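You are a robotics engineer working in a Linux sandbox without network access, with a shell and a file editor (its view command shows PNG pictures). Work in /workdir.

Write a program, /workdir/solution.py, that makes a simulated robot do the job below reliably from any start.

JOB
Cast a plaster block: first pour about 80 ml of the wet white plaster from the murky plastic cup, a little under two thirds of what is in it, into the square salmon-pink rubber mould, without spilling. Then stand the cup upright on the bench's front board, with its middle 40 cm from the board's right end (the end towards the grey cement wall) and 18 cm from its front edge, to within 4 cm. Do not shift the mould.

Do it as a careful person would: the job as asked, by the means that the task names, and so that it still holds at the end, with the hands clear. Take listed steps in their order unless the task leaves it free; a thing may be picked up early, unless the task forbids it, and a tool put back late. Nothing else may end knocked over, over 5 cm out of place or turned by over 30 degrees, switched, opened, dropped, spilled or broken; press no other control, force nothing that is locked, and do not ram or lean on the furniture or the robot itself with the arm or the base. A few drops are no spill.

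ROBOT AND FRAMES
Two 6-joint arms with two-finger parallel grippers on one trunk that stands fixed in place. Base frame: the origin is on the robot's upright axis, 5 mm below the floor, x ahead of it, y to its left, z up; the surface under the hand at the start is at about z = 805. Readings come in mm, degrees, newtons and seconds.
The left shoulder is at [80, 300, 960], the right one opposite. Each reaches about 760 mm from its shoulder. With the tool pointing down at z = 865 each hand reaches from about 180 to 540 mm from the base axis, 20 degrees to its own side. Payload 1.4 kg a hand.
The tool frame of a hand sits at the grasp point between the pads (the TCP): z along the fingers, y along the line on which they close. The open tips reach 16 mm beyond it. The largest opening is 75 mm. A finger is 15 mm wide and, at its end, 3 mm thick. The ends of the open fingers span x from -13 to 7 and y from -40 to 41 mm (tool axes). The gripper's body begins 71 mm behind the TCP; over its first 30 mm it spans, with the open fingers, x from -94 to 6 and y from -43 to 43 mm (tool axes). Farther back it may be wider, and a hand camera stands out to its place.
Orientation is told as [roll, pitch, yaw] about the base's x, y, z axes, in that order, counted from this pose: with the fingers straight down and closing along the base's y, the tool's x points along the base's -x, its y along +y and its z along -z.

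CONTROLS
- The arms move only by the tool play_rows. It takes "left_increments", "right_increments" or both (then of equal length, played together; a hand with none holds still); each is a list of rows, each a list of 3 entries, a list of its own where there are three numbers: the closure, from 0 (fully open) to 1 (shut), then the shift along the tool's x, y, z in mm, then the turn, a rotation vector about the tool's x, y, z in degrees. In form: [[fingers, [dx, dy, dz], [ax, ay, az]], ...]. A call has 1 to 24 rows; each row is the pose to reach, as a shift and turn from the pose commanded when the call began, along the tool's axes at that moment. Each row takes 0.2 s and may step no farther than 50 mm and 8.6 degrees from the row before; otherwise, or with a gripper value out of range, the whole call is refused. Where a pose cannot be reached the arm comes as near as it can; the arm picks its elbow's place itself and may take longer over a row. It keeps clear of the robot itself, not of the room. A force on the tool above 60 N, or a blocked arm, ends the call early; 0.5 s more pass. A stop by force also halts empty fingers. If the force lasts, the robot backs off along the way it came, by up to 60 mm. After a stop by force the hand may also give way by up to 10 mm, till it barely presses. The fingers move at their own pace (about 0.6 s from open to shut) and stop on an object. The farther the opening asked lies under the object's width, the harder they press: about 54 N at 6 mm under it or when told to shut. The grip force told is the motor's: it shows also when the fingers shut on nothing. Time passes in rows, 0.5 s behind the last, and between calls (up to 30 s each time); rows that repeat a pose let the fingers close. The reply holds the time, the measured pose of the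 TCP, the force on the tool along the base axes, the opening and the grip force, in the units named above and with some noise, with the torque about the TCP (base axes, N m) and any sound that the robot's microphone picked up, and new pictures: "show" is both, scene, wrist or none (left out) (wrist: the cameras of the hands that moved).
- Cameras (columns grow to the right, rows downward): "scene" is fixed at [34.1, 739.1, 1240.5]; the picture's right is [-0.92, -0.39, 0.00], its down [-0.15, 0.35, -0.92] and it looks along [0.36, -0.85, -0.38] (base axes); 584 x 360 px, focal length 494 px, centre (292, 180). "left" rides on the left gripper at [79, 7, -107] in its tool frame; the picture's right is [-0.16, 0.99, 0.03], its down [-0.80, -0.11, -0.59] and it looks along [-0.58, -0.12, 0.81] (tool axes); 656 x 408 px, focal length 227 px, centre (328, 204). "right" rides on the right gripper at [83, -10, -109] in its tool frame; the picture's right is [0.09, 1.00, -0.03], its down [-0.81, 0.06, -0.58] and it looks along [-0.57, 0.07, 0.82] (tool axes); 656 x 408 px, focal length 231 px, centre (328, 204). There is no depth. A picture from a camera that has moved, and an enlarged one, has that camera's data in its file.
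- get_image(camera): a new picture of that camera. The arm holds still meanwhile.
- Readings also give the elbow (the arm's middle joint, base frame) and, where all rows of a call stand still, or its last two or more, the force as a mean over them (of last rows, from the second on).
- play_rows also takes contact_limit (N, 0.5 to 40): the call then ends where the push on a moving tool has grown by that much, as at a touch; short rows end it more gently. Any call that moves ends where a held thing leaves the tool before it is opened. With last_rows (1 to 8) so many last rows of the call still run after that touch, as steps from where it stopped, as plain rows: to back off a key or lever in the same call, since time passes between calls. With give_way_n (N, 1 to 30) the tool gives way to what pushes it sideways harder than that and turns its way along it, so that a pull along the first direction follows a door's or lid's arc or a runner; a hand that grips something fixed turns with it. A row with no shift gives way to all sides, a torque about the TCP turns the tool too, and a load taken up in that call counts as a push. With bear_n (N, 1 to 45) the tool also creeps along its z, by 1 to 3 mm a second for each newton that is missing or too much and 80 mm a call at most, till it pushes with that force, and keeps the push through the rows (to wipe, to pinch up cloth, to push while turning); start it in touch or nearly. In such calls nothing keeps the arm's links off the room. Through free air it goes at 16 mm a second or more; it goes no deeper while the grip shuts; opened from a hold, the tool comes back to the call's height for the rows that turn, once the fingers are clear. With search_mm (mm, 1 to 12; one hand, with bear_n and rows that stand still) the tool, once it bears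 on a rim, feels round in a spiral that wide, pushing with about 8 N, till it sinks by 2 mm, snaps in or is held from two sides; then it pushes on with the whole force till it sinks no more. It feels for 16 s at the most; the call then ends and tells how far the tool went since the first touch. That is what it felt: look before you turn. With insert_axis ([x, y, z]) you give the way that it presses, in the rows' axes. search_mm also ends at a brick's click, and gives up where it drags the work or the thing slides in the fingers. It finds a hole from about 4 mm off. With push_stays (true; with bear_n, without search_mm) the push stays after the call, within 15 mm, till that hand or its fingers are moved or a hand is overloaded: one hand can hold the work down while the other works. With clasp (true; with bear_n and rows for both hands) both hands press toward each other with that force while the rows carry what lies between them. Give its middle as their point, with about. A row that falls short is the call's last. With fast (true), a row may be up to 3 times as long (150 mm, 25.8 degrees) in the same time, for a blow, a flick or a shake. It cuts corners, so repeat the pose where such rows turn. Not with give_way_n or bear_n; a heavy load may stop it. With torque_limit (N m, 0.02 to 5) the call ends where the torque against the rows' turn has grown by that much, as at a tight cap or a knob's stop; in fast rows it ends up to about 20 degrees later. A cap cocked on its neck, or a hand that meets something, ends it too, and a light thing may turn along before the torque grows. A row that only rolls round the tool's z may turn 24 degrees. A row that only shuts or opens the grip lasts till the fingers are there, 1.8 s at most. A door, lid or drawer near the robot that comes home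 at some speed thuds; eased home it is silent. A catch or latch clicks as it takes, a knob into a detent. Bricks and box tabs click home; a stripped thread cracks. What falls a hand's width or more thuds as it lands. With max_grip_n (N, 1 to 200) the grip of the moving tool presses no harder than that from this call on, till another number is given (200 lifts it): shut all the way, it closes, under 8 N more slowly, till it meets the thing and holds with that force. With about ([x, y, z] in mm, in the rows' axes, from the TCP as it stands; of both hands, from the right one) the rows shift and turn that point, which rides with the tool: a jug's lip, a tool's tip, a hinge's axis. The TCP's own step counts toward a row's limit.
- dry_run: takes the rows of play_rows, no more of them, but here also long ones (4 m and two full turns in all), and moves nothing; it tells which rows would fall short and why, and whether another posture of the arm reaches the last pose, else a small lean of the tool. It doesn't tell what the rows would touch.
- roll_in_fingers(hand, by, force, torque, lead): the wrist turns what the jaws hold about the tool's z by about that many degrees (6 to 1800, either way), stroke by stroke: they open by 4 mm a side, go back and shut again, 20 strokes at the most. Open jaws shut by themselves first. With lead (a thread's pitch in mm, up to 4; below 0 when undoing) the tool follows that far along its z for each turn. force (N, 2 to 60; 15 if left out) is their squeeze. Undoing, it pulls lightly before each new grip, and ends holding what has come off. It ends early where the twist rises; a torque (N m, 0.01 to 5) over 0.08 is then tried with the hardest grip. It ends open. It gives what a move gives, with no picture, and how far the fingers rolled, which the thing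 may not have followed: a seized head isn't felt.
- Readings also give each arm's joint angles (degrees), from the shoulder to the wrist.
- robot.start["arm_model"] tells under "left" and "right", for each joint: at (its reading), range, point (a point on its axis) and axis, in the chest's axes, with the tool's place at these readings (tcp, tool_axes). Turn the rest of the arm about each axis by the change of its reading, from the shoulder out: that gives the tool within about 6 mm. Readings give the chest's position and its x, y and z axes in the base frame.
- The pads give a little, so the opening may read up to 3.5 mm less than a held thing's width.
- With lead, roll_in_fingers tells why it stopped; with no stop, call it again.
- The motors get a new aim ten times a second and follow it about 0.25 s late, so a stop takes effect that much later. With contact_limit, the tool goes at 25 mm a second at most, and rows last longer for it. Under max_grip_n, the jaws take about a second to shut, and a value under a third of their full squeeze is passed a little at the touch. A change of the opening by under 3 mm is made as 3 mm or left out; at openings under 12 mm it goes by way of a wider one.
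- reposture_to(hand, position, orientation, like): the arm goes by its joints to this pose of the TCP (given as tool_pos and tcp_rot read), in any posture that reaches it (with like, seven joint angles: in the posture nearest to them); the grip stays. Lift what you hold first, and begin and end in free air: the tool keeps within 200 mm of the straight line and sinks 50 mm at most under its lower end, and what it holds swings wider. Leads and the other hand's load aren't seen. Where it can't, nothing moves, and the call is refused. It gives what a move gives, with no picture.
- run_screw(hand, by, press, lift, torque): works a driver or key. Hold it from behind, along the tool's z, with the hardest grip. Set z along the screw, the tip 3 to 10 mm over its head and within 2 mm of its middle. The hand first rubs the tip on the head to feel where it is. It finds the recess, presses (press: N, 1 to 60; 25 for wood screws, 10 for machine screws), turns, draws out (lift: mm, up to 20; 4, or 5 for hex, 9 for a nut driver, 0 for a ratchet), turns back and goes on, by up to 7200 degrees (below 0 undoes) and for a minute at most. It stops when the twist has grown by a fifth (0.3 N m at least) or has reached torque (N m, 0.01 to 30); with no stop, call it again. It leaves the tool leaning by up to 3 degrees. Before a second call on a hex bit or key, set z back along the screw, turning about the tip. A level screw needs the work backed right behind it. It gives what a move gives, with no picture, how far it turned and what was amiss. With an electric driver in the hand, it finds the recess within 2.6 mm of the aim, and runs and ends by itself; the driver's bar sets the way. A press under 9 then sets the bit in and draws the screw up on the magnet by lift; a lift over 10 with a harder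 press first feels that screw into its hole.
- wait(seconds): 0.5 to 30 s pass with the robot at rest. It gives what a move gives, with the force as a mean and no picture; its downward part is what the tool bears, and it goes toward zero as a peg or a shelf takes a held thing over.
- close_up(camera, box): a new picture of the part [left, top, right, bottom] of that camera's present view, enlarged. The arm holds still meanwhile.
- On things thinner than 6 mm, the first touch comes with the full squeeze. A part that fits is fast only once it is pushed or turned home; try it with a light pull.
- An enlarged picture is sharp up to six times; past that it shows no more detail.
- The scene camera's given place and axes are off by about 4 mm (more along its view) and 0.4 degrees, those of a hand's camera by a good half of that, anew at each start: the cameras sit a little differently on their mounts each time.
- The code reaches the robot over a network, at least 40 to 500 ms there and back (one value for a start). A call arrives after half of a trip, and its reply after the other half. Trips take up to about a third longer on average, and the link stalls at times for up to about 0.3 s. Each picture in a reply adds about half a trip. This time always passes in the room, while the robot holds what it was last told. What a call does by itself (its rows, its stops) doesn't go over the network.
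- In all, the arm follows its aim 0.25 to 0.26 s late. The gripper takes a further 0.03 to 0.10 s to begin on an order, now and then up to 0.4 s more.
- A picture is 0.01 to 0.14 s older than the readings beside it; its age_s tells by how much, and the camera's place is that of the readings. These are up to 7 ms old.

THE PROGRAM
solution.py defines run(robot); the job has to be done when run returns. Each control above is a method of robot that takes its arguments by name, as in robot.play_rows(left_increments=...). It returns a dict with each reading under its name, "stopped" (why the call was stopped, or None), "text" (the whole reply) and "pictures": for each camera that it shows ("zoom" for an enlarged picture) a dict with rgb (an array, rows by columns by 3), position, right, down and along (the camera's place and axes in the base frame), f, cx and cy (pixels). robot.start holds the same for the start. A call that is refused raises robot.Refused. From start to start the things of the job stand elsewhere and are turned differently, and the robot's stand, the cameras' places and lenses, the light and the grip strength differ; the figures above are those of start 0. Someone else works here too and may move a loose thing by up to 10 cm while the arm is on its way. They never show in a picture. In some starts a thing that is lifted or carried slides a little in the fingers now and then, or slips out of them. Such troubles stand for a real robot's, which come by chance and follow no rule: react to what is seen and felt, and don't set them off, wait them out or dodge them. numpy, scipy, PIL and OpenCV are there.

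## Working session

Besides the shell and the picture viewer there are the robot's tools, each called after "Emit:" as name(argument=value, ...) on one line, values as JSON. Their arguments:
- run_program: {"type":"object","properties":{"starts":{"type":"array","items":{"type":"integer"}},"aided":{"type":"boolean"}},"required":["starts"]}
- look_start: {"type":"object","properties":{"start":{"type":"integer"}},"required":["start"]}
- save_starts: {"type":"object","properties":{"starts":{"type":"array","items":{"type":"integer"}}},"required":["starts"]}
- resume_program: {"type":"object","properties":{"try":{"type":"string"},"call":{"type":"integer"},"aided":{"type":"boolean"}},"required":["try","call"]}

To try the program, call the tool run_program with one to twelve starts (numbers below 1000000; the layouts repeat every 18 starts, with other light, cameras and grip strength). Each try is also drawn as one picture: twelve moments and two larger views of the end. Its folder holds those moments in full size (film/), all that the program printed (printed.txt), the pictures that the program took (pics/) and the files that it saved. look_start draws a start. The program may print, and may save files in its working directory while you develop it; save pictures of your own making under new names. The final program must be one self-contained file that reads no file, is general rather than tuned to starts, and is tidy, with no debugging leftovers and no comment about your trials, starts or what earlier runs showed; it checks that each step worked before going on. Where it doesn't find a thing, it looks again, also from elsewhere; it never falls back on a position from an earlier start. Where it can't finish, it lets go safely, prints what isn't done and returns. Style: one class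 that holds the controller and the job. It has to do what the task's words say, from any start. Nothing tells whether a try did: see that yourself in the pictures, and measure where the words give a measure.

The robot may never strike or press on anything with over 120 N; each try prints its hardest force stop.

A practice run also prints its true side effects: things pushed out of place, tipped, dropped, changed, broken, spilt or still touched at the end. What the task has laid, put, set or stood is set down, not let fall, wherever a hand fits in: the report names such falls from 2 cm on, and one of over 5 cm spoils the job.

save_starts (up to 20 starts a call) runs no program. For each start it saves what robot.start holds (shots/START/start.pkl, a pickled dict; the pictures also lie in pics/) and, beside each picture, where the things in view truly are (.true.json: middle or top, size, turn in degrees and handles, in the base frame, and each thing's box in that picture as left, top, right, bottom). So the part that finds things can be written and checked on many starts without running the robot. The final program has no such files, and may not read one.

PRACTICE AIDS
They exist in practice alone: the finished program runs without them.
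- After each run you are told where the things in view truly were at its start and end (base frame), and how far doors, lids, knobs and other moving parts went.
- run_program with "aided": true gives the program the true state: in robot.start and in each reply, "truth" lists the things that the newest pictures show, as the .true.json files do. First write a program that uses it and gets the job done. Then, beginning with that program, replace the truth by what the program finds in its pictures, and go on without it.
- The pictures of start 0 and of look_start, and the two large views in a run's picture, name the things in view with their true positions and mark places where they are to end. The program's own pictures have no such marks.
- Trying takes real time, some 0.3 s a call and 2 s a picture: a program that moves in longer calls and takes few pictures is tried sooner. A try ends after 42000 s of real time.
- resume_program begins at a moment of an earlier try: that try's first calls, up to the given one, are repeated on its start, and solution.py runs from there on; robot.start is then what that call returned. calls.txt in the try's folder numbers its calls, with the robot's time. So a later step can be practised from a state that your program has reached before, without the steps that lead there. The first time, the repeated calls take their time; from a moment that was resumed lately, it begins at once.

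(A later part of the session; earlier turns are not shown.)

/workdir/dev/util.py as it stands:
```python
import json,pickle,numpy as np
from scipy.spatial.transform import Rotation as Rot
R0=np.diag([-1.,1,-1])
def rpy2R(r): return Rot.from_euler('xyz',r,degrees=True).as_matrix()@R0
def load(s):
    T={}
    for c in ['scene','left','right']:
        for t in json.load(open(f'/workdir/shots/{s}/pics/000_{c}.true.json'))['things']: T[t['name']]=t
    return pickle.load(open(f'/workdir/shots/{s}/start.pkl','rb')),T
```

```bash
cd /workdir/dev; cat > kin.py <<'EOF'
import numpy as np
from scipy.spatial.transform import Rotation as Rot
R0=np.diag([-1.,1,-1])
UP=np.array([0,0,1.])
def rot(v): return Rot.from_rotvec(np.asarray(v,float),degrees=True).as_matrix()
def rotvec(R): return Rot.from_matrix(R).as_rotvec(degrees=True)
def rpy2R(r): return Rot.from_euler('xyz',r,degrees=True).as_matrix()@R0
def R2rpy(R): return Rot.from_matrix(R@R0).as_euler('xyz',degrees=True)
def aim(yaw,dip): return rot([0,0,yaw])@rot([0,dip-90,0])@R0
class Arm:
    def __init__(s,m,chest):
        k=[0,1,3,4,5,6]
        s.at=np.array(m['at'])[k]; s.axis=np.array(m['axis'])[k]; s.pt=np.array(m['point'])[k]+chest
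        s.rng=np.array(m['range'])[k]; s.tcp=np.array(m['tcp'])+chest; s.R=np.array(m['tool_axes']).T
    def fk(s,q):
        R=np.eye(3);t=np.zeros(3);A=[];P=[]
        for a,p,d in zip(s.axis,s.pt,q-s.at):
            A.append(R@a);P.append(R@p+t)
            r=rot(a*d); t=R@(p-r@p)+t; R=R@r
        return R@s.tcp+t,R@s.R,np.array(A),np.array(P)
    def ik(s,p,R,q):
        q=np.array(q,float)
        for i in range(60):
            pp,RR,A,P=s.fk(q)
            e=np.r_[p-pp,200*np.radians(rotvec(R@RR.T))]
            if np.linalg.norm(e)<0.1: break
            J=np.vstack([np.cross(A,pp-P).T,200*A.T])
            d=np.degrees(np.linalg.solve(J.T@J+25*np.eye(6),J.T@e))
            q=np.clip(q+d/max(1,abs(d).max()/20),s.rng[:,0],s.rng[:,1])
        return q,np.linalg.norm(e)
    def margin(s,q): return min((q-s.rng[:,0]).min(),(s.rng[:,1]-q).min())
EOF
cat > reach.py <<'EOF'
from util import load
from kin import *
np.set_printoptions(precision=0,suppress=True,linewidth=200)
d,T=load(0); arm=Arm(d['arm_model']['left'],np.array(d['chest position']))
dip=35
for s in [0,6,8,10,7,9]:
    d,T=load(s); c=np.array(T['murky plastic cup']['centre']); m=np.array(T['square block mould']['centre'])
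    yaw=np.degrees(np.arctan2(c[1]-300,c[0]-60))
    q,e=arm.ik(c+[0,0,8],aim(yaw,dip),arm.at); print(s,'grasp',q,round(e,1))
    ym=np.degrees(np.arctan2(m[1]-300,m[0]-60))
    for phi in [90,-90,0]:
      for dy in [-60,-30,0,30,60]:
        Rg=aim(ym+dy,dip); u=rot([0,0,ym+dy+phi])@[1,0,0]; ax=np.cross(UP,u)
        qq=q;out=[];mm=99
        for t in range(0,91,15):
            Q=rot(ax*t); lip=m+[0,0,14+10+85*np.cos(np.radians(t))]-15*u
            p=lip-Q@(35*u+35*UP)
            qq,e=arm.ik(p,Q@Rg,qq); mm=min(mm,arm.margin(qq) if e<1 else -1)
            if t in(0,45,75): out.append(qq)
        print('   phi',phi,'dy',dy,round(mm),*out)
EOF
python3 reach.py
```

```text
0 grasp [ 39.  16. 135. -26.  90.   0.] 0.0
   phi 90 dy -60 -1 [  1.   7. 128.  24.  38. -63.] [ -3.  37.  92.  78.  27. -70.] [ -4.  70.  48.  88.  24. -82.]
   phi 90 dy -30 -1 [ 12.  -3. 144. -11.  64. -20.] [ -0.  13. 131.   0.  30.   1.] [ -5.  30. 128. -15.  11.  25.]
   phi 90 dy 0 -1 [ 25.   0. 142. -17.  98.   6.] [  9.   6. 147. -36.  61.  36.] [  0.  31. 150. -78.  43.  68.]
   phi 90 dy 30 -1 [ 32.  11. 127.  -2. 127.  32.] [ 21.   7. 148. -40.  99.  55.] [ 13.  31. 157. -88.  85.  77.]
   phi 90 dy 60 -1 [ 32.  27. 100.  36. 143.  70.] [ 29.  13. 136. -25. 133.  75.] [ 27.  31. 152. -82. 128.  84.]
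   phi -90 dy -60 -1 [ -4.  27. 100.  36.  37. -70.] [ -1.  13. 136. -25.  47. -75.] [  2.  31. 152. -82.  52. -84.]
   phi -90 dy -30 -1 [ -3.  11. 127.  -2.  53. -32.] [  8.   7. 148. -40.  81. -55.] [ 15.  31. 157. -88.  95. -77.]
   phi -90 dy 0 -1 [  4.   0. 142. -17.  82.  -6.] [ 20.   6. 147. -36. 119. -36.] [ 29.  31. 150. -78. 137. -68.]
   phi -90 dy 30 -1 [ 17.  -3. 144. -11. 116.  20.] [ 29.  13. 131.   0. 150.  -1.] [ 34.  30. 128. -14. 169. -24.]
   phi -90 dy 60 -1 [ 28.   7. 128.  24. 142.  63.] [ 32.  37.  92.  79. 153.  70.] [ 33.  70.  47.  88. 156.  83.]
   phi 0 dy -60 5 [-10.  18. 113.  42.  35. -80.] [  8.  21.  97.  59.  81. -66.] [ 19.  37.  82.  73. 106. -53.]
   phi 0 dy -30 -1 [ -4.  -4. 143.  -3.  52. -33.] [ 10.  15. 104.  53.  84. -34.] [ 17.  42.  74.  82.  99. -26.]
   phi 0 dy 0 -1 [ 14. -13. 153. -15.  90.   0.] [ 14.  13. 106.  50.  90.   0.] [14. 44. 71. 85. 90.  0.]
   phi 0 dy 30 -1 [ 32.  -4. 143.  -3. 128.  33.] [ 19.  15. 104.  53.  96.  34.] [12. 42. 74. 82. 81. 26.]
   phi 0 dy 60 5 [ 39.  18. 113.  42. 145.  81.] [21. 21. 97. 59. 99. 67.] [ 9. 37. 82. 73. 74. 53.]
6 grasp [ 20.  16. 134. -25.  90.   0.] 0.0
   phi 90 dy -60 -1 [-20. -17. 147.  41.  36. -78.] [-22.  19. 123.  78.  32. -84.] [-23.  46. 108.  88.  31. -88.]
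   phi 90 dy -30 -1 [ -1. -40. 164.   7.  62. -22.] [-20. -11. 152.  18.  26. -16.] [-26.  23. 137.  44.   9. -36.]
   phi 90 dy 0 -1 [ 22. -34. 163.  -3. 105.  11.] [ -7. -29. 171. -23.  57.  34.] [-21.  26. 175. -88.  33.  64.]
   phi 90 dy 30 -1 [ 31. -14. 149.   8. 134.  42.] [ 15. -28. 172. -30. 104.  57.] [  2.  39. 175. -88.  84.  77.]
   phi 90 dy 60 -1 [ 29.   7. 126.  41. 145.  83.] [ 28. -14. 160. -16. 141.  83.] [ 26.  30. 175. -88. 138.  87.]
   phi -90 dy -60 -1 [-22.   6. 126.  41.  35. -83.] [-21. -14. 160. -17.  39. -83.] [-19.  30. 175. -88.  42. -87.]
   phi -90 dy -30 -1 [-24. -14. 149.   7.  47. -42.] [ -8. -28. 172. -30.  76. -57.] [  5.  39. 175. -88.  96. -77.]
   phi -90 dy 0 -1 [-15. -34. 163.  -3.  75. -11.] [ 14. -29. 171. -23. 123. -34.] [ 28.  26. 175. -88. 147. -64.]
   phi -90 dy 30 -1 [  8. -40. 164.   7. 118.  22.] [ 27. -11. 151.  18. 154.  16.] [ 33.  23. 137.  44. 171.  37.]
   phi -90 dy 60 -1 [ 27. -17. 147.  41. 144.  79.] [ 29.  19. 123.  78. 148.  84.] [ 30.  46. 108.  88. 149.  88.]
   phi 0 dy -60 15 [ -34.    1.  132.   57.   36. -103.] [ -7.  -5. 125.  56.  81. -70.] [ 11.  12. 118.  62. 106. -51.]
   phi 0 dy -30 10 [-29. -34. 159.  23.  43. -48.] [ -3. -11. 131.  53.  84. -36.] [  7.  16. 113.  69.  99. -25.]
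   phi 0 dy 0 6 [  4. -60. 169.  17.  90.   0.] [  3. -14. 133.  51.  90.   0.] [  3.  18. 111.  71.  90.   0.]
   phi 0 dy 30 10 [ 37. -34. 159.  23. 137.  48.] [ 10. -11. 131.  53.  96.  36.] [ -0.  16. 113.  69.  81.  25.]
   phi 0 dy 60 15 [ 41.   1. 132.  57. 144. 103.] [ 14.  -5. 125.  56.  99.  70.] [ -4.  12. 118.  62.  74.  51.]
8 grasp [ 38.  40.  99. -14.  90.   0.] 0.0
   phi 90 dy -60 -1 [  1.  26. 105.  23.  39. -58.] [ -2.  58.  56.  87.  26. -63.] [ -3.  77.  30.  83.  19. -71.]
   phi 90 dy -30 7 [ 10.  18. 122. -11.  64. -20.] [  0.  31. 108.   0.  32.   6.] [ -4.  46. 105. -22.  14.  39.]
   phi 90 dy 0 0 [ 19.  21. 120. -15.  96.   4.] [  7.  25. 124. -32.  62.  37.] [  1.  42. 126. -66.  46.  69.]
   phi 90 dy 30 -1 [ 25.  30. 103.   1. 124.  29.] [ 16.  25. 125. -36.  98.  54.] [ 11.  41. 133. -75.  85.  77.]
   phi 90 dy 60 -1 [ 26.  47.  69.  42. 142.  64.] [ 23.  31. 113. -22. 130.  73.] [ 21.  42. 127. -69. 125.  84.]
   phi -90 dy -60 -1 [ -3.  47.  69.  42.  38. -64.] [  0.  31. 113. -22.  50. -73.] [  2.  42. 127. -69.  55. -84.]
   phi -90 dy -30 -1 [ -2.  30. 103.   1.  56. -29.] [  7.  25. 125. -36.  82. -54.] [ 12.  41. 133. -75.  95. -77.]
   phi -90 dy 0 0 [  4.  21. 120. -15.  84.  -4.] [ 16.  25. 124. -32. 118. -37.] [ 22.  42. 126. -66. 134. -69.]
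   phi -90 dy 30 7 [ 14.  18. 122. -11. 116.  20.] [ 23.  31. 108.   0. 148.  -6.] [ 27.  46. 105. -22. 166. -39.]
   phi -90 dy 60 -1 [ 22.  26. 105.  23. 141.  58.] [ 25.  58.  55.  88. 154.  63.] [ 27.  79.  22.  86. 160.  74.]
   phi 0 dy -60 -1 [ -7.  35.  90.  40.  36. -71.] [  6.  44.  63.  69.  81. -65.] [ 16.  77.   9.  88. 106. -54.]
   phi 0 dy -30 -1 [ -2.  17. 123.  -6.  56. -28.] [  8.  37.  74.  60.  85. -33.] [ 14.  77.   8.  88.  99. -26.]
   phi 0 dy 0 -1 [ 12.  11. 133. -19.  90.   0.] [12. 35. 78. 57. 90.  0.] [12. 77.  8. 88. 90.  0.]
   phi 0 dy 30 -1 [ 25.  17. 123.  -6. 124.  28.] [15. 37. 74. 60. 95. 33.] [ 9. 77.  8. 88. 81. 26.]
   phi 0 dy 60 -1 [ 31.  35.  90.  40. 144.  71.] [17. 44. 63. 69. 99. 65.] [ 8. 73. 18. 88. 74. 54.]
10 grasp [ 38.  16. 134. -25.  90.   0.] 0.0
   phi 90 dy -60 -1 [  4.  -8. 141.  31.  37. -71.] [  1.  25. 112.  77.  30. -78.] [  0.  52.  93.  88.  28. -86.]
   phi 90 dy -30 -1 [ 19. -24. 158.  -4.  63. -21.] [  3.  -2. 145.   8.  28.  -7.] [ -2.  22. 136.  15.   9.  -5.]
   phi 90 dy 0 -1 [ 37. -19. 156. -11. 102.   8.] [ 14. -13. 163. -32.  59.  35.] [  3.  26. 167. -88.  38.  66.]
   phi 90 dy 30 -1 [ 45.  -4. 142.   2. 131.  37.] [ 31. -11. 164. -38. 101.  56.] [ 21.  30. 175. -88.  85.  77.]
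   phi 90 dy 60 -1 [ 45.  14. 117.  38. 144.  77.] [ 42.  -3. 152. -23. 137.  79.] [ 40.  28. 169. -88. 133.  86.]
   phi -90 dy -60 -1 [  0.  14. 117.  38.  36. -76.] [  3.  -3. 152. -23.  43. -79.] [  5.  28. 169. -88.  47. -86.]
   phi -90 dy -30 -1 [  0.  -4. 142.   1.  49. -37.] [ 14. -11. 164. -38.  79. -56.] [ 24.  30. 175. -88.  95. -77.]
   phi -90 dy 0 -1 [  8. -19. 156. -11.  78.  -8.] [ 31. -13. 163. -32. 121. -35.] [ 42.  26. 167. -88. 142. -66.]
   phi -90 dy 30 -1 [ 26. -24. 158.  -4. 117.  21.] [ 42.  -2. 145.   8. 152.   7.] [ 48.  22. 136.  15. 171.   6.]
   phi -90 dy 60 -1 [ 41.  -8. 141.  31. 143.  71.] [ 44.  25. 112.  78. 150.  78.] [ 45.  52.  93.  88. 152.  86.]
   phi 0 dy -60 15 [ -9.   6. 126.  49.  35. -92.] [ 14.   5. 116.  56.  81. -68.] [ 29.  21. 106.  65. 106. -52.]
   phi 0 dy -30 4 [ -3. -22. 154.   9.  48. -40.] [ 17.  -1. 122.  51.  84. -35.] [ 26.  26. 100.  72.  99. -25.]
   phi 0 dy 0 0 [ 23. -39. 165.  -1.  90.   0.] [ 23.  -3. 124.  49.  90.   0.] [23. 27. 98. 75. 90.  0.]
   phi 0 dy 30 4 [ 48. -22. 154.   9. 132.  40.] [ 28.  -1. 122.  51.  96.  35.] [ 19.  26. 100.  72.  81.  25.]
   phi 0 dy 60 15 [ 54.   6. 126.  49. 145.  92.] [ 31.   5. 116.  56.  99.  68.] [ 17.  21. 106.  65.  74.  52.]
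7 grasp [ 48.  34. 109. -18.  90.   0.] 0.0
   phi 90 dy -60 -1 [ -4.  12. 124.  21.  38. -62.] [ -8.  42.  86.  78.  27. -68.] [ -9.  84.  12.  88.  23. -80.]
   phi 90 dy -30 -1 [  6.   4. 140. -14.  64. -20.] [ -5.  18. 127.  -3.  31.   2.] [-10.  35. 124. -20.  11.  29.]
   phi 90 dy 0 -1 [ 18.   7. 138. -19.  98.   6.] [  3.  12. 143. -38.  61.  37.] [ -4.  36. 145. -78.  44.  69.]
   phi 90 dy 30 -1 [ 25.  16. 123.  -4. 126.  31.] [ 15.  13. 143. -42.  99.  55.] [  8.  36. 151. -88.  85.  77.]
   phi 90 dy 60 -1 [ 26.  32.  95.  35. 143.  68.] [ 23.  19. 132. -27. 133.  75.] [ 20.  36. 146. -81. 127.  84.]
   phi -90 dy -60 -1 [ -8.  32.  95.  35.  37. -68.] [ -5.  19. 132. -27.  48. -75.] [ -3.  36. 146. -81.  53. -84.]
   phi -90 dy -30 -1 [ -8.  16. 123.  -4.  54. -31.] [  3.  13. 143. -42.  81. -55.] [  9.  35. 151. -88.  95. -77.]
   phi -90 dy 0 -1 [ -1.   7. 138. -19.  82.  -5.] [ 14.  12. 143. -38. 119. -37.] [ 22.  36. 145. -78. 136. -69.]
   phi -90 dy 30 -1 [ 11.   4. 140. -14. 116.  20.] [ 22.  18. 127.  -2. 149.  -2.] [ 27.  35. 124. -20. 169. -29.]
   phi -90 dy 60 -1 [ 22.  12. 124.  21. 142.  62.] [ 25.  42.  86.  78. 153.  68.] [ 26.  78.  26.  88. 157.  80.]
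   phi 0 dy -60 2 [-14.  22. 109.  39.  36. -78.] [  2.  26.  91.  59.  81. -66.] [ 13.  43.  74.  74. 106. -54.]
   phi 0 dy -30 -1 [ -8.   2. 140.  -7.  53. -31.] [  5.  21.  99.  52.  84. -33.] [ 11.  49.  65.  84.  99. -26.]
   phi 0 dy 0 -1 [  9.  -5. 150. -20.  90.   0.] [  9.  19. 102.  49.  90.   0.] [ 9. 51. 61. 88. 90.  0.]
   phi 0 dy 30 -1 [ 25.   2. 140.  -7. 127.  31.] [13. 21. 99. 52. 96. 34.] [ 6. 49. 65. 84. 81. 26.]
   phi 0 dy 60 2 [ 32.  22. 109.  39. 144.  78.] [15. 26. 91. 59. 99. 66.] [ 4. 43. 74. 74. 74. 54.]
9 grasp [ 29.  22. 128. -25.  90.   0.] 0.0
   phi 90 dy -60 -1 [-17.  10. 126.  22.  38. -63.] [-20.  40.  90.  78.  27. -69.] [-22.  80.  17.  88.  23. -80.]
   phi 90 dy -30 -1 [ -6.   1. 142. -14.  64. -20.] [-18.  16. 130.  -2.  30.   2.] [-22.  33. 126. -18.  11.  27.]
   phi 90 dy 0 -1 [  6.   4. 140. -19.  98.   6.] [ -9.  10. 146. -38.  61.  36.] [-17.  34. 147. -79.  43.  68.]
   phi 90 dy 30 -1 [ 13.  14. 125.  -4. 127.  31.] [  3.  11. 146. -42.  99.  55.] [ -4.  34. 154. -88.  85.  77.]
   phi 90 dy 60 -1 [ 14.  30.  98.  35. 143.  69.] [ 11.  16. 135. -27. 133.  75.] [  9.  34. 149. -82. 128.  84.]
   phi -90 dy -60 -1 [-21.  30.  98.  35.  37. -69.] [-18.  16. 135. -27.  47. -75.] [-16.  34. 149. -82.  52. -84.]
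   phi -90 dy -30 -1 [-20.  14. 125.  -4.  53. -31.] [-10.  11. 146. -42.  81. -55.] [ -3.  34. 154. -88.  95. -77.]
   phi -90 dy 0 -1 [-13.   4. 140. -19.  82.  -6.] [  2.  10. 146. -38. 119. -36.] [ 10.  34. 147. -79. 137. -68.]
   phi -90 dy 30 -1 [ -1.   1. 142. -14. 116.  20.] [ 11.  16. 130.  -2. 150.  -2.] [ 16.  33. 126. -18. 169. -27.]
   phi -90 dy 60 -1 [ 10.  10. 126.  22. 142.  63.] [ 13.  40.  90.  78. 153.  69.] [ 15.  80.  17.  88. 157.  80.]
   phi 0 dy -60 4 [-27.  20. 111.  40.  35. -79.] [-10.  23.  95.  58.  81. -66.] [  1.  40.  79.  73. 106. -53.]
   phi 0 dy -30 -1 [-21.  -0. 142.  -6.  53. -32.] [ -8.  18. 102.  51.  84. -34.] [ -1.  45.  70.  82.  99. -26.]
   phi 0 dy 0 -1 [ -3.  -8. 152. -19.  90.   0.] [ -3.  16. 105.  49.  90.   0.] [-3. 47. 67. 86. 90.  0.]
   phi 0 dy 30 -1 [ 14.  -0. 142.  -6. 127.  32.] [  1.  18. 102.  51.  96.  34.] [-6. 45. 70. 82. 81. 26.]
   phi 0 dy 60 4 [ 20.  20. 111.  40. 145.  79.] [ 3. 23. 95. 58. 99. 66.] [-8. 40. 79. 73. 74. 54.]
```

```bash
cd /workdir/dev; cat > reach2.py <<'EOF'
from util import load
from kin import *
np.set_printoptions(precision=0,suppress=True,linewidth=200)
d,T=load(0)
dip=35
for side,by in (('left',300),('right',-300)):
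  arm=Arm(d['arm_model'][side],np.array(d['chest position']))
  for r in ([240,300,400,480,560] if side=='left' else [560,640,720,800]):
    m=np.array([60+r,by,815.]); print(side,r,'   dy=',list(range(-75,76,15)))
    for phi in [0,30,45,60,75,90]:
      row=[]
      for dy in range(-75,76,15):
        Rg=aim(dy,dip); u=rot([0,0,dy+phi])@[1,0,0]; ax=np.cross(UP,u)
        qq=np.array([0,10,130,-20,90,0.]);mm=99
        for t in list(range(0,76,15))+[85]:
            Q=rot(ax*t); lip=m+[0,0,14+12+85*np.cos(np.radians(t))]-15*u
            p=lip-Q@(35*u+35*UP)
            qq,e=arm.ik(p,Q@Rg,qq); mm=min(mm,arm.margin(qq) if e<1 else -1)
            if mm<0: break
        row.append(round(mm))
      print('   phi',phi,row)
EOF
python3 reach2.py
```

```text
left 240    dy= [-75, -60, -45, -30, -15, 0, 15, 30, 45, 60, 75]
   phi 0 [-1, 9, 20, 15, 7, 5, 7, 15, 20, 9, -1]
   phi 30 [-1, 4, 6, 9, 5, 5, 9, 18, 29, 14, -1]
   phi 45 [-1, -1, 3, 9, 5, 5, 10, 20, 14, 5, -1]
   phi 60 [-1, -1, 3, 8, 5, 6, 12, 4, -1, -1, -1]
   phi 75 [-1, -1, 2, 8, 5, 7, -1, -1, -1, -1, -1]
   phi 90 [-1, -1, -1, 7, -1, -1, -1, -1, -1, -1, -1]
left 300    dy= [-75, -60, -45, -30, -15, 0, 15, 30, 45, 60, 75]
   phi 0 [1, 20, 14, 10, 8, 7, 8, 10, 14, 20, 1]
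   phi 30 [-1, -1, -1, 2, 8, 9, 14, 23, 35, 26, 5]
   phi 45 [-1, -1, -1, 4, 10, 11, 16, 26, 24, 16, 8]
   phi 60 [-1, -1, -1, 9, 10, 12, 18, 14, 7, 3, 3]
   phi 75 [-1, -1, -1, 14, 12, 14, 8, -1, -1, -1, 1]
   phi 90 [-1, -1, -1, 1, -1, -1, -1, -1, -1, -1, -1]
left 400    dy= [-75, -60, -45, -30, -15, 0, 15, 30, 45, 60, 75]
   phi 0 [13, 7, -1, -1, -1, -1, -1, -1, -1, 7, 13]
   phi 30 [-1, -1, -1, -1, -1, 3, 18, 35, 39, 34, 16]
   phi 45 [-1, -1, -1, -1, 3, 23, 33, 40, 39, 27, 13]
   phi 60 [-1, -1, -1, -1, 25, 26, 32, 36, 29, 19, 9]
   phi 75 [-1, -1, -1, 15, 14, 25, 25, 14, 10, 11, 13]
   phi 90 [-1, -1, -1, 4, 4, -1, -1, -1, -1, -1, -1]
left 480    dy= [-75, -60, -45, -30, -15, 0, 15, 30, 45, 60, 75]
   phi 0 [-1, -1, -1, -1, -1, -1, -1, -1, -1, -1, -1]
   phi 30 [-1, -1, -1, -1, -1, -1, -1, 23, 41, 34, 8]
   phi 45 [-1, -1, -1, -1, -1, 10, 37, 41, 41, 26, 6]
   phi 60 [-1, -1, -1, -1, 15, 26, 34, 41, 28, 18, 5]
   phi 75 [-1, -1, -1, 10, 16, 28, 36, 27, 23, 20, 5]
   phi 90 [-1, -1, -1, 7, 17, 8, 3, 1, 1, 4, 8]
left 560    dy= [-75, -60, -45, -30, -15, 0, 15, 30, 45, 60, 75]
   phi 0 [-1, -1, -1, -1, -1, -1, -1, -1, -1, -1, -1]
   phi 30 [-1, -1, -1, -1, -1, -1, -1, -1, 26, 29, -1]
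   phi 45 [-1, -1, -1, -1, -1, -1, 19, 42, 40, 25, -1]
   phi 60 [-1, -1, -1, -1, -1, 27, 36, 39, 28, -1, -1]
   phi 75 [-1, -1, -1, -1, 17, 30, 38, 31, 25, -1, -1]
   phi 90 [-1, -1, -1, 10, 26, 22, 18, 15, 16, -1, -1]
right 560    dy= [-75, -60, -45, -30, -15, 0, 15, 30, 45, 60, 75]
   phi 0 [-1, -1, -1, -1, -1, -1, -1, -1, -1, -1, -1]
   phi 30 [-1, -1, -1, -1, -1, -1, -1, -1, 26, 29, -1]
   phi 45 [-1, -1, -1, -1, -1, -1, 19, 42, 40, 25, -1]
   phi 60 [-1, -1, -1, -1, -1, 27, 36, 39, 28, -1, -1]
   phi 75 [-1, -1, -1, -1, 17, 30, 38, 31, 25, -1, -1]
   phi 90 [-1, -1, -1, 10, 26, 22, 18, 15, 16, -1, -1]
right 640    dy= [-75, -60, -45, -30, -15, 0, 15, 30, 45, 60, 75]
   phi 0 [-1, -1, -1, -1, -1, -1, -1, -1, -1, -1, -1]
   phi 30 [-1, -1, -1, -1, -1, -1, -1, -1, -1, -1, -1]
   phi 45 [-1, -1, -1, -1, -1, -1, -1, -1, -1, -1, -1]
   phi 60 [-1, -1, -1, -1, -1, -1, 35, 38, -1, -1, -1]
   phi 75 [-1, -1, -1, -1, -1, 31, 37, 30, -1, -1, -1]
   phi 90 [-1, -1, -1, 12, 28, 35, 33, 20, -1, -1, -1]
right 720    dy= [-75, -60, -45, -30, -15, 0, 15, 30, 45, 60, 75]
   phi 0 [-1, -1, -1, -1, -1, -1, -1, -1, -1, -1, -1]
   phi 30 [-1, -1, -1, -1, -1, -1, -1, -1, -1, -1, -1]
   phi 45 [-1, -1, -1, -1, -1, -1, -1, -1, -1, -1, -1]
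   phi 60 [-1, -1, -1, -1, -1, -1, -1, -1, -1, -1, -1]
   phi 75 [-1, -1, -1, -1, -1, -1, -1, -1, -1, -1, -1]
   phi 90 [-1, -1, -1, -1, -1, -1, -1, -1, -1, -1, -1]
right 800    dy= [-75, -60, -45, -30, -15, 0, 15, 30, 45, 60, 75]
   phi 0 [-1, -1, -1, -1, -1, -1, -1, -1, -1, -1, -1]
   phi 30 [-1, -1, -1, -1, -1, -1, -1, -1, -1, -1, -1]
   phi 45 [-1, -1, -1, -1, -1, -1, -1, -1, -1, -1, -1]
   phi 60 [-1, -1, -1, -1, -1, -1, -1, -1, -1, -1, -1]
   phi 75 [-1, -1, -1, -1, -1, -1, -1, -1, -1, -1, -1]
   phi 90 [-1, -1, -1, -1, -1, -1, -1, -1, -1, -1, -1]
```

```bash
cd /workdir/dev; cat > base.py <<'EOF'
import pickle
np.set_printoptions(precision=1,suppress=True,linewidth=200)
class Dev:
    def __init__(s,robot):
        s.r=robot; s.last=robot.start; s.n=0
        s.cmd={h:s.pose(h) for h in('left','right')}; s.cl={'left':0,'right':0}
        s.T={}; s.note(robot.start,'start')
    def note(s,rep,tag):
        if 'left_tool_pos' in rep: s.last=rep
        tr=rep.get('truth')
        if tr:
            for t in (tr['things'] if isinstance(tr,dict) else tr): s.T[t['name']]=t
        if rep.get('pictures'):
            d=dict(rep); d['last']={k:v for k,v in s.last.items() if k!='pictures'}; d['T']=dict(s.T)
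            pickle.dump(d,open(f'rec_{s.n:03d}_{tag}.pkl','wb')); s.n+=1
        return rep
    def pose(s,h): return np.array(s.last[h+'_tool_pos']),rpy2R(s.last[h+'_tcp_rot'])
    def go(s,h,p,R,v=30,w=6,hold=0,**kw):
        p0,Ra=s.cmd[h]; p=np.array(p,float); rv=rotvec(Ra.T@R)
        n=int(max(1,np.ceil(max(np.linalg.norm(p-p0)/v,np.linalg.norm(rv)/w))))
        return s.path(h,[(p0+(p-p0)*i/n,Ra@rot(rv*i/n)) for i in list(range(1,n+1))+[n]*hold],**kw)
    def path(s,h,P,**kw):
        for i in range(0,len(P),24):
            p0,Ra=s.cmd[h]
            rows=[[s.cl[h],(Ra.T@(p-p0)).tolist(),rotvec(Ra.T@R).tolist()] for p,R in P[i:i+24]]
            rep=s.note(s.r.play_rows(**{h+'_increments':rows},**kw),'mv'); s.cmd[h]=P[i:i+24][-1]
        pm,Rm=s.pose(h); p,R=s.cmd[h]
        print('t',rep['clock'],h,'cmd',p,'err',pm-p,rotvec(Rm@R.T),'F',rep[h+'_contact_force'],'gap',rep[h+'_finger_gap'],rep[h+'_grasp_force'],'q',rep[h+'_joint angles'],rep['stopped'])
        return rep
    def img(s,c,tag=''): return s.note(s.r.get_image(camera=c),c+tag)
    def zoom(s,pt,half,tag='',c='scene'):
        cam=s.r.start['pictures']['scene'] if c=='scene' else s.img(c,tag)['pictures'][c]
        d=np.array(pt)-cam['position']; z=d@cam['along']; u=cam['cx']+cam['f']*(d@cam['right'])/z; v=cam['cy']+cam['f']*(d@cam['down'])/z
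        k=cam['f']*half/z
        return s.note(s.r.close_up(camera=c,box=[int(max(0,u-k)),int(max(0,v-k)),int(min(2*cam['cx'],u+k)),int(min(2*cam['cy'],v+k))]),'zoom'+c+tag)
EOF
cat > e1.py <<'EOF'
def run(robot):
    d=Dev(robot)
    print(robot.start['truth'])
    c=np.array(d.T['murky plastic cup']['centre']); m=np.array(d.T['square block mould']['centre'])
    rep=d.zoom(c,60,'cup'); print({k:v for k,v in rep.items() if k!='pictures'},{k:(v if k!='rgb' else v.shape) for k,v in rep['pictures']['zoom'].items()})
    p,R=d.pose('left')
    d.go('left',[p[0],p[1],1000],R)
    d.zoom(m,100,'mould')
    rep=d.img('left'); print({k:v for k,v in rep.items() if k!='pictures'})
    ym=np.degrees(np.arctan2(m[1]-300,m[0]-60))
    d.go('left',m+[40,0,120],aim(ym,90)); d.zoom(m,100,'mould','left')
    yaw=np.degrees(np.arctan2(c[1]-300,c[0]-60)); f=rot([0,0,yaw])@[1,0,0]
    d.go('left',c+[0,0,140]-20*f,aim(yaw,70)); d.zoom(c,70,'cup','left')
    R=aim(yaw,40)
    d.go('left',c+[0,0,5]-110*R[:,2],R); d.img('left')
    d.go('left',c+[0,0,5]-70*R[:,2],R); d.zoom(c,70,'cup','left'); d.zoom(c,150,'hand')
    d.go('right',[400,-300,980],aim(0,90)); d.img('right')
    d.go('right',[400,-380,980],aim(0,90)); d.img('right')
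    d.img('scene')
EOF
cat kin.py base.py e1.py > ../solution.py
```

```text
(no output)
```

Emit:
run_program(starts=[18,36], aided=true)

```text
start 18: the program ran to its end; ended at 14 s after 21 calls; force stops 0; side effects: none; picture: runs/003_start18/film.png
truly, at the start (base frame, mm): murky plastic cup middle [398.0, 25.0, 847.0], turned 69.0 degrees; square block mould middle [434.0, 204.0, 819.0], turned 58.0 degrees; right of the front board top [433.0, -204.0, 805.0], turned -86.0 degrees; front cornice mould middle [587.0, 463.0, 821.0], turned -86.0 degrees; back cornice mould middle [746.0, 474.0, 821.0], turned -86.0 degrees
truly, at the end (base frame, mm): murky plastic cup middle [398.0, 25.0, 847.0], turned 69.0 degrees; square block mould middle [434.0, 204.0, 819.0], turned 58.0 degrees; right of the front board top [433.0, -204.0, 805.0], turned -86.0 degrees
 [805.0, 833.0]}, {'name': 'right of the front board', 'top': [433.0, -204.0, 805.0], 'size': [400.0, 240.0], 'yaw': -86.0}, {'name': 'front cornice mould', 'centre': [587.0, 463.0, 821.0], 'size': [2440.0, 117.0, 32.0], 'yaw': -86.0, 'tilt': 0, 'foot_top_z': [805.0, 837.0]}, {'name': 'back cornice mould', 'centre': [746.0, 474.0, 821.0], 'size': [2440.0, 117.0, 32.0], 'yaw': -86.0, 'tilt': 0, 'foot_top_z': [805.0, 837.0]}]} {'position': array([ 934.5, -699.8, 1198.3]), 'right': array([0.8, 0.6, 0. ]), 'down': array([ 0.2, -0.3, -0.9]), 'along': array([-0.6,  0.7, -0.3]), 'f': 2917.5, 'cx': 148.0, 'cy': 136.8, 'age_s': 0.109, 'rgb': (360, 584, 3)}
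t 1.6 left cmd [ 396.7  299.5 1000. ] err [-2.3 -0.1 -2.7] [0.  0.5 0.1] F [-3.3, 0.8, -1.9] gap 75.0 0.0 q [0.0, 25.0, 0.0, 70.1, 85.5, 89.8, -0.3] None
{'stopped': None, 'text': 'taken', 'taken': '', 'truth': [{'name': 'murky plastic cup', 'centre': [398.0, 25.0, 847.0], 'size': [69.0, 67.0, 85.0], 'yaw': 69.0, 'tilt': 0, 'foot_top_z': [805.0, 890.0]}, {'name': 'square block mould', 'centre': [434.0, 204.0, 819.0], 'size': [130.0, 130.0, 28.0], 'yaw': 58.0, 'tilt': 0, 'foot_top_z': [805.0, 833.0]}, {'name': 'right of the front board', 'top': [433.0, -204.0, 805.0], 'size': [400.0, 240.0], 'yaw': -86.0}, {'name': 'front cornice mould', 'centre': [587.0, 463.0, 821.0], 'size': [2440.0, 117.0, 32.0], 'yaw': -86.0, 'tilt': 0, 'foot_top_z': [805.0, 837.0]}, {'name': 'back cornice mould', 'centre': [746.0, 474.0, 821.0], 'size': [2440.0, 117.0, 32.0], 'yaw': -86.0, 'tilt': 0, 'foot_top_z': [805.0, 837.0]}]}
t 3.7 left cmd [474. 204. 939.] err [-1.   0.2  2.6] [-0.  -0.2  0.3] F [-10.6, 2.1, -4.2] gap 75.0 0.0 q [13.1, 49.2, 0.0, 43.2, 87.4, 90.0, -1.0] None
t 6.2 left cmd [382.5  37.6 987. ] err [ 0.   1.1 -2.9] [ 0.3  0.7 -0.4] F [6.3, -5.3, 2.9] gap 75.0 0.1 q [38.9, 23.7, 0.0, 74.7, 62.3, 89.6, -0.5] None
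t 8.5 left cmd [332.6  78.2 922.7] err [ 0.8  0.  -0.2] [-0.   0.4  0. ] F [4.4, -2.6, 0.5] gap 75.0 0.1 q [38.9, -11.1, 0.0, 140.2, 1.2, 89.6, 0.0] None
t 9.8 left cmd [356.4  58.8 897. ] err [-3.   3.1 -2.2] [0.2 0.6 0.1] F [-3.6, 3.0, 0.6] gap 75.0 0.1 q [39.0, -1.3, 0.0, 138.7, -6.7, 89.8, 0.1] None
t 11.9 right cmd [ 400. -300.  980.] err [-0.6 -0.6 -3.6] [-0.3  0.4  0.2] F [-4.2, 0.7, -2.9] gap 75.0 0.0 q [0.1, 25.5, 0.0, 74.1, 80.8, 90.3, -0.2] None
t 13.4 right cmd [ 400. -380.  980.] err [-0.8  0.3  0.4] [-0.5 -0.2 -0.2] F [-7.4, 1.1, -2.8] gap 75.0 0.1 q [-11.6, 26.8, 0.0, 71.2, 81.7, 90.5, -11.3] None

start 36: the program ran to its end; ended at 14 s after 21 calls; force stops 0; side effects: none; picture: runs/003_start36/film.png
truly, at the start (base frame, mm): murky plastic cup middle [398.0, 25.0, 847.0], turned 69.0 degrees; square block mould middle [434.0, 204.0, 819.0], turned 58.0 degrees; right of the front board top [433.0, -204.0, 805.0], turned -86.0 degrees; front cornice mould middle [587.0, 463.0, 821.0], turned -86.0 degrees; back cornice mould middle [746.0, 474.0, 821.0], turned -86.0 degrees
truly, at the end (base frame, mm): murky plastic cup middle [398.0, 25.0, 847.0], turned 69.0 degrees; square block mould middle [434.0, 204.0, 819.0], turned 58.0 degrees; right of the front board top [433.0, -204.0, 805.0], turned -86.0 degrees
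.0, 833.0]}, {'name': 'right of the front board', 'top': [433.0, -204.0, 805.0], 'size': [400.0, 240.0], 'yaw': -86.0}, {'name': 'front cornice mould', 'centre': [587.0, 463.0, 821.0], 'size': [2440.0, 117.0, 32.0], 'yaw': -86.0, 'tilt': 0, 'foot_top_z': [805.0, 837.0]}, {'name': 'back cornice mould', 'centre': [746.0, 474.0, 821.0], 'size': [2440.0, 117.0, 32.0], 'yaw': -86.0, 'tilt': 0, 'foot_top_z': [805.0, 837.0]}]} {'position': array([1164.7,    3.3, 1352.1]), 'right': array([-0.1,  1. ,  0. ]), 'down': array([ 0.5,  0. , -0.9]), 'along': array([-0.9, -0.1, -0.5]), 'f': 2739.0, 'cx': 15.1, 'cy': -138.5, 'age_s': 0.083, 'rgb': (360, 584, 3)}
t 1.7 left cmd [ 396.5  299.5 1000. ] err [-1.  -0.2 -3.5] [ 0.   0.5 -0. ] F [-2.8, -0.1, -2.1] gap 75.0 0.1 q [0.3, 25.3, 0.0, 69.9, 85.5, 90.4, -0.3] None
{'stopped': None, 'text': 'taken', 'taken': '', 'truth': [{'name': 'murky plastic cup', 'centre': [398.0, 25.0, 847.0], 'size': [69.0, 67.0, 85.0], 'yaw': 69.0, 'tilt': 0, 'foot_top_z': [805.0, 890.0]}, {'name': 'square block mould', 'centre': [434.0, 204.0, 819.0], 'size': [130.0, 130.0, 28.0], 'yaw': 58.0, 'tilt': 0, 'foot_top_z': [805.0, 833.0]}, {'name': 'right of the front board', 'top': [433.0, -204.0, 805.0], 'size': [400.0, 240.0], 'yaw': -86.0}, {'name': 'front cornice mould', 'centre': [587.0, 463.0, 821.0], 'size': [2440.0, 117.0, 32.0], 'yaw': -86.0, 'tilt': 0, 'foot_top_z': [805.0, 837.0]}, {'name': 'back cornice mould', 'centre': [746.0, 474.0, 821.0], 'size': [2440.0, 117.0, 32.0], 'yaw': -86.0, 'tilt': 0, 'foot_top_z': [805.0, 837.0]}]}
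t 3.8 left cmd [474. 204. 939.] err [-1.3  1.3  2.1] [-0.  -0.4  0.4] F [-5.4, 2.0, -0.8] gap 75.0 0.1 q [13.1, 48.6, 0.0, 44.5, 86.5, 90.1, -0.9] None
t 6.3 left cmd [382.5  37.6 987. ] err [ 0.   0.5 -2.9] [ 0.3  0.7 -0.2] F [6.1, -4.5, 2.4] gap 75.0 0.0 q [39.0, 23.7, 0.0, 74.6, 62.3, 89.7, -0.3] None
t 8.7 left cmd [332.6  78.2 922.7] err [ 1.  -0.2  0.2] [0.2 0.5 0.1] F [2.7, -2.9, 1.3] gap 75.0 0.1 q [39.0, -11.1, 0.0, 139.9, 1.6, 89.8, 0.1] None
t 10.0 left cmd [356.4  58.8 897. ] err [-4.5  3.2 -2.9] [0.4 0.8 0.1] F [-3.7, 2.5, 0.4] gap 75.0 0.1 q [39.2, -1.4, 0.0, 138.7, -6.4, 90.0, 0.2] None
t 12.2 right cmd [ 400. -300.  980.] err [-0.9 -1.3 -4.1] [-0.4  0.7  0.1] F [-3.5, -1.8, -3.7] gap 75.0 0.0 q [0.0, 25.6, 0.0, 74.1, 80.9, 90.4, -0.1] None
t 13.7 right cmd [ 400. -380.  980.] err [-0.5  0.5  2.5] [-0.3 -0.2 -0. ] F [-7.2, 1.8, -2.0] gap 75.0 0.0 q [-11.6, 27.0, 0.0, 70.4, 82.3, 90.3, -11.6] None
```

```bash
cd /workdir; ls -R runs/003_start18 | head -70; cat runs/003_start18/calls.txt | cut -c1-150; cat > dev/mont.py <<'EOF'
import sys,glob,pickle,cv2,numpy as np
def montage(ims,cols,out,W=656,H=408,labels=None):
    T=[]
    for i,im in enumerate(ims):
        k=min(W/im.shape[1],H/im.shape[0]); 
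        if k<1 or k>1.3: im=cv2.resize(im,None,fx=k,fy=k,interpolation=cv2.INTER_AREA if k<1 else cv2.INTER_CUBIC)[:H,:W]
        t=np.zeros((H,W,3),np.uint8); t[:im.shape[0],:im.shape[1]]=im
        if labels: cv2.putText(t,labels[i],(4,14),0,0.45,(0,255,0),1)
        T.append(t)
    while len(T)%cols: T.append(T[0]*0)
    cv2.imwrite(out,np.vstack([np.hstack(T[i:i+cols]) for i in range(0,len(T),cols)])[:,:,::-1])
if __name__=='__main__':
    cols=int(sys.argv[1]);W=int(sys.argv[2]);ims=[];L=[]
    for f in sys.argv[3:]:
        for c,p in pickle.load(open(f,'rb'))['pictures'].items(): ims.append(p['rgb']);L.append(f.split('start')[1].replace('rec_','').replace('.pkl',''))
    montage(ims,cols,'/tmp/m.png',W,W*408//656,L)
EOF
python3 dev/mont.py 3 584 $(ls runs/003_start36/rec_* runs/003_start36/*/rec_* 2>/dev/null| tail -n +2)
```

```text
runs/003_start18:
calls.txt
film
film.png
pics
printed.txt
rec_000_start.pkl
rec_001_zoomscenecup.pkl
rec_002_zoomscenemould.pkl
rec_003_left.pkl
rec_004_leftmould.pkl
rec_005_zoomleftmould.pkl
rec_006_leftcup.pkl
rec_007_zoomleftcup.pkl
rec_008_left.pkl
rec_009_leftcup.pkl
rec_010_zoomleftcup.pkl
rec_011_zoomscenehand.pkl
rec_012_right.pkl
rec_013_right.pkl
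rec_014_scene.pkl
solution.py

runs/003_start18/film:
00_0s.png
01_0s.png
02_6s.png
03_6s.png
04_6s.png
05_12s.png
06_12s.png
07_14s.png
08_14s.png
09_14s.png
10_14s.png
11_14s.png

runs/003_start18/pics:
000_left.json
000_left.png
000_right.json
000_right.png
000_scene.json
000_scene.png
001_zoom.json
001_zoom.png
003_zoom.json
003_zoom.png
004_left.json
004_left.png
006_left.json
006_left.png
007_zoom.json
007_zoom.png
010_left.json
010_left.png
011_zoom.json
011_zoom.png
013_left.json
013_left.png
015_left.json
015_left.png
016_zoom.json
016_zoom.png
017_zoom.json
017_zoom.png
020_right.json
020_right.png
022_right.json
022_right.png
1 0.1 s close_up
2 1.6 s play_rows
3 1.8 s close_up
4 2.0 s get_image
5 3.7 s play_rows
6 3.9 s get_image
7 4.1 s close_up
8 6.2 s play_rows
9 6.4 s get_image
10 6.6 s close_up
11 8.5 s play_rows
12 8.7 s get_image
13 9.8 s play_rows
14 10.0 s get_image
15 10.2 s close_up
16 10.4 s close_up
17 11.9 s play_rows
18 12.1 s get_image
19 13.4 s play_rows
20 13.6 s get_image
21 13.8 s get_image
```

View /tmp/m.png

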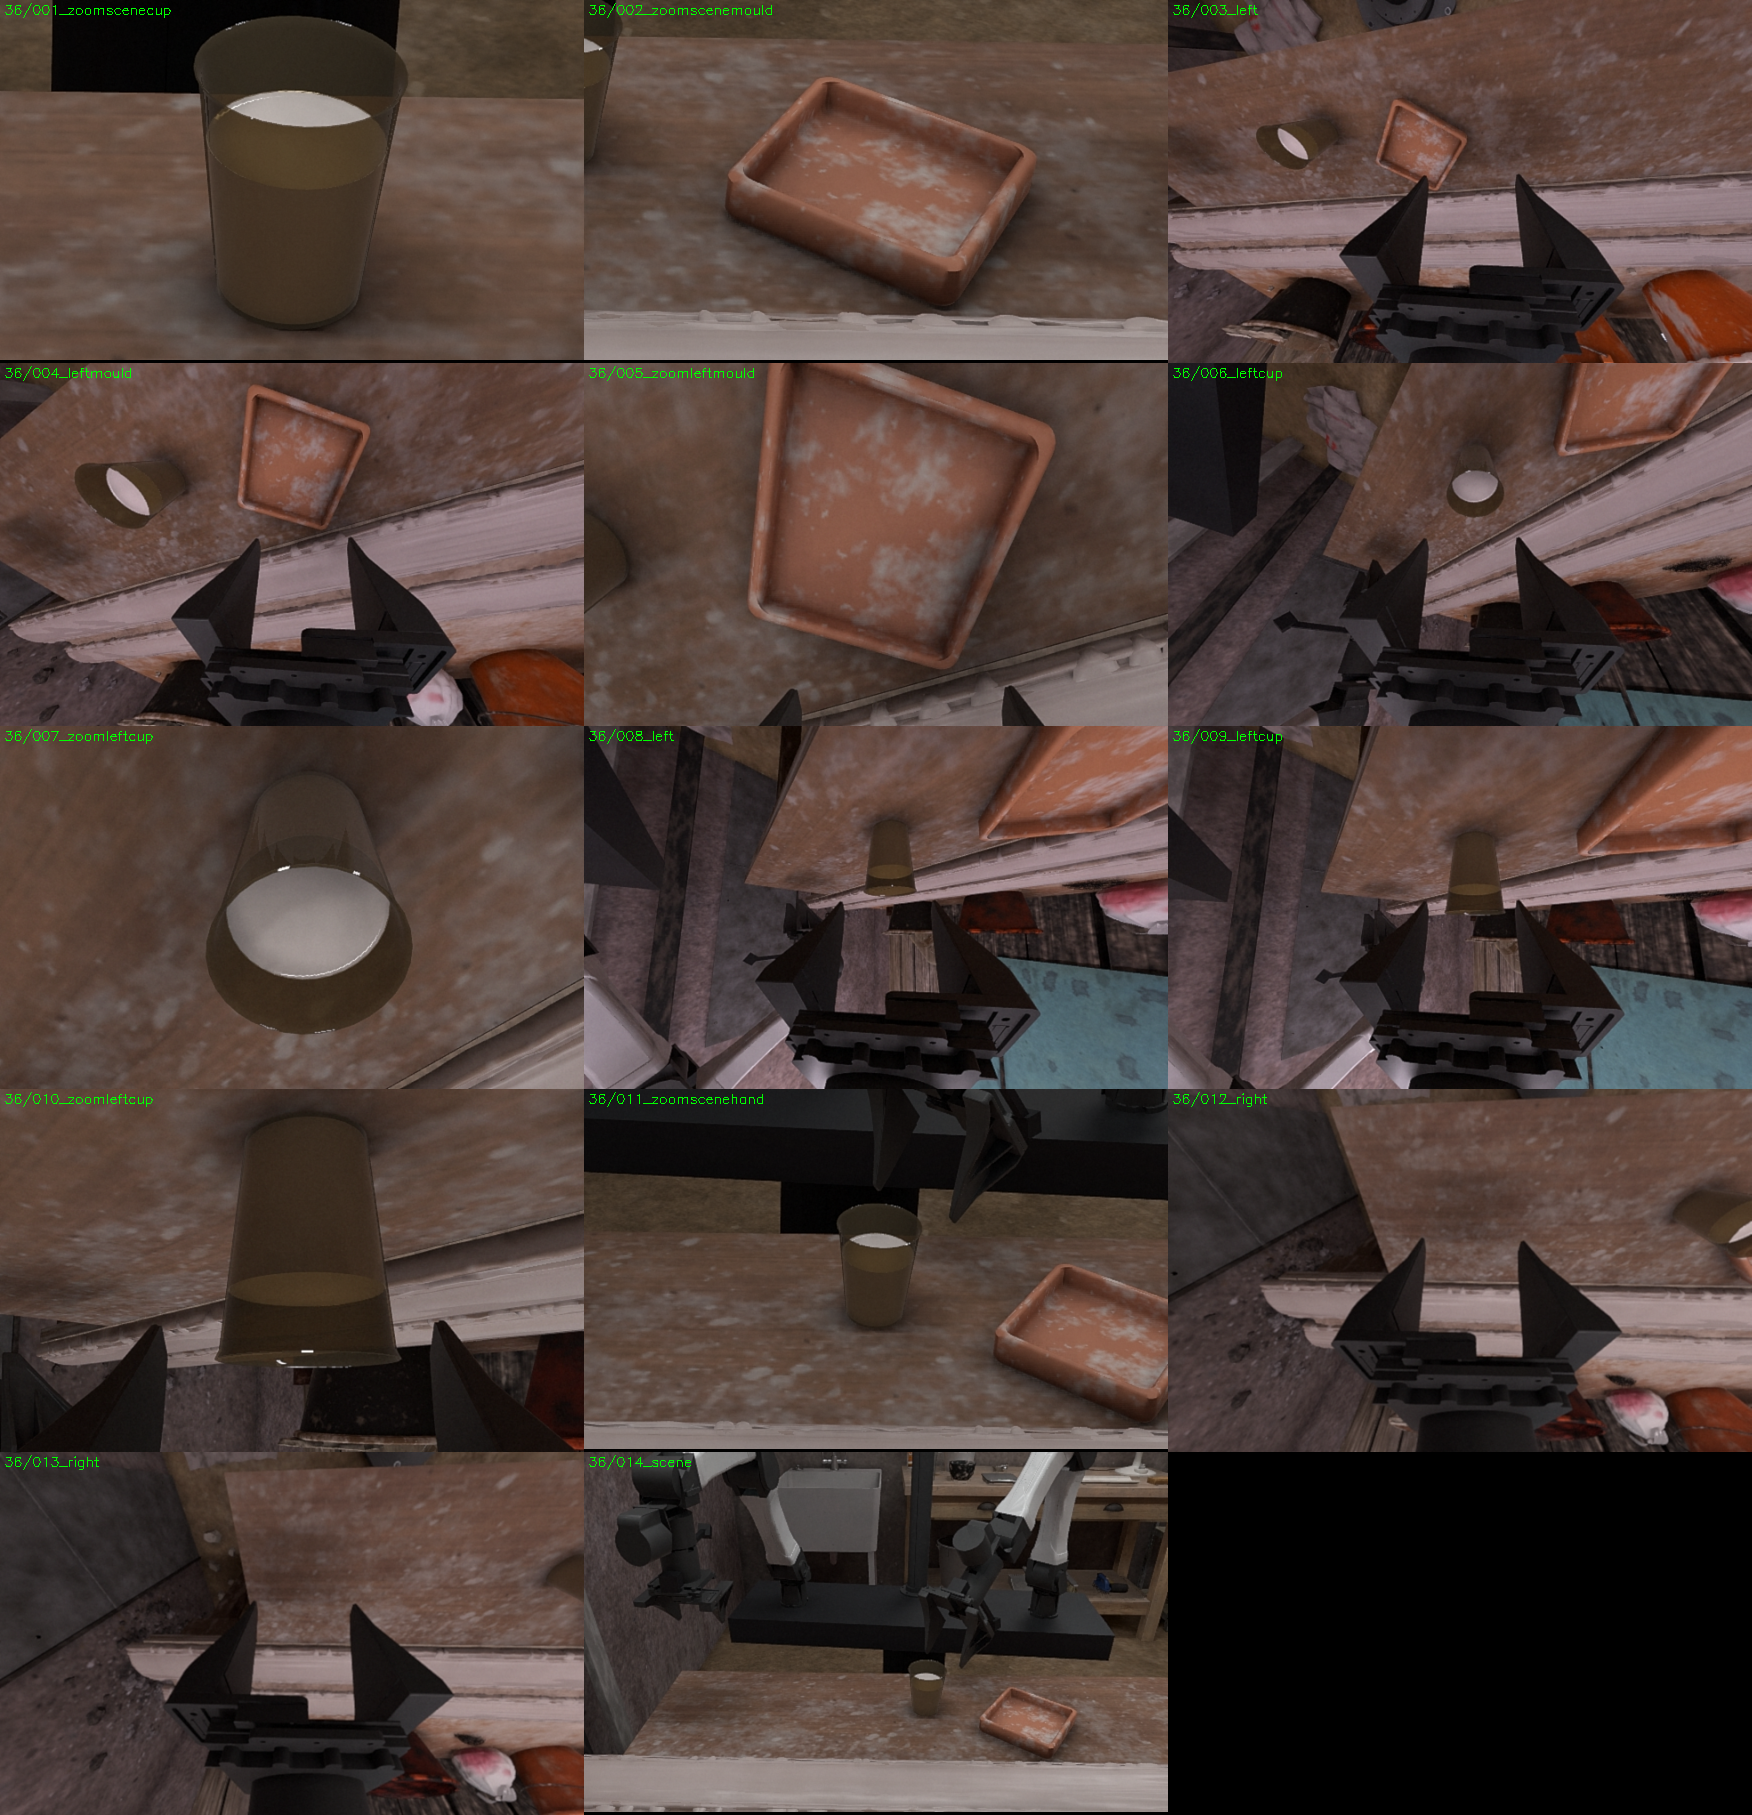

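```bash
cd /workdir/dev; cat > ov.py <<'EOF'
import sys,glob,pickle,cv2
from kin import *
from mont import montage
def proj(c,P):
    d=np.asarray(P)-c['position'];z=d@c['along']
    return np.stack([c['cx']+c['f']*(d@c['right'])/z,c['cy']+c['f']*(d@c['down'])/z],-1)
def poly(im,c,P,col,k=1):
    if ((np.asarray(P)-c['position'])@c['along']).min()<10: return
    cv2.polylines(im,[((proj(c,P)*k-0.5)*16).astype(np.int32)],True,col,1,cv2.LINE_AA,4)
def circ(c,r):
    a=np.linspace(0,2*np.pi,60); return np.array(c)+r*np.c_[np.cos(a),np.sin(a),0*a]
if __name__=='__main__':
  ims=[];L=[]
  for f in sys.argv[1:]:
    d=pickle.load(open(f,'rb'));T=d['T']
    for n,c in d['pictures'].items():
        im=(255*(c['rgb']/255.)**0.7).astype(np.uint8)
        cu=T['murky plastic cup'];m=T['square block mould'];b=T['right of the front board']
        z0,z1=cu['foot_top_z']
        poly(im,c,circ(cu['centre'][:2]+[z0],25),(0,255,0));poly(im,c,circ(cu['centre'][:2]+[z1],34),(0,255,0))
        sq=np.array([[1,1,0],[1,-1,0],[-1,-1,0],[-1,1,0]])
        poly(im,c,np.array(m['centre'])+[0,0,14]+65*sq@rot([0,0,m['yaw']]).T,(0,255,255))
        poly(im,c,np.array(b['top'])+(sq*[200,120,0])@rot([0,0,b['yaw']]).T,(255,255,0))
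        ims.append(im);L.append(f[-30:])
  montage(ims,3,'/tmp/m.png',584,363,L)
EOF
python3 ov.py ../runs/003_start{18,36}/rec_0{01,02,04,09,12,14}*
```

```text
(no output)
```

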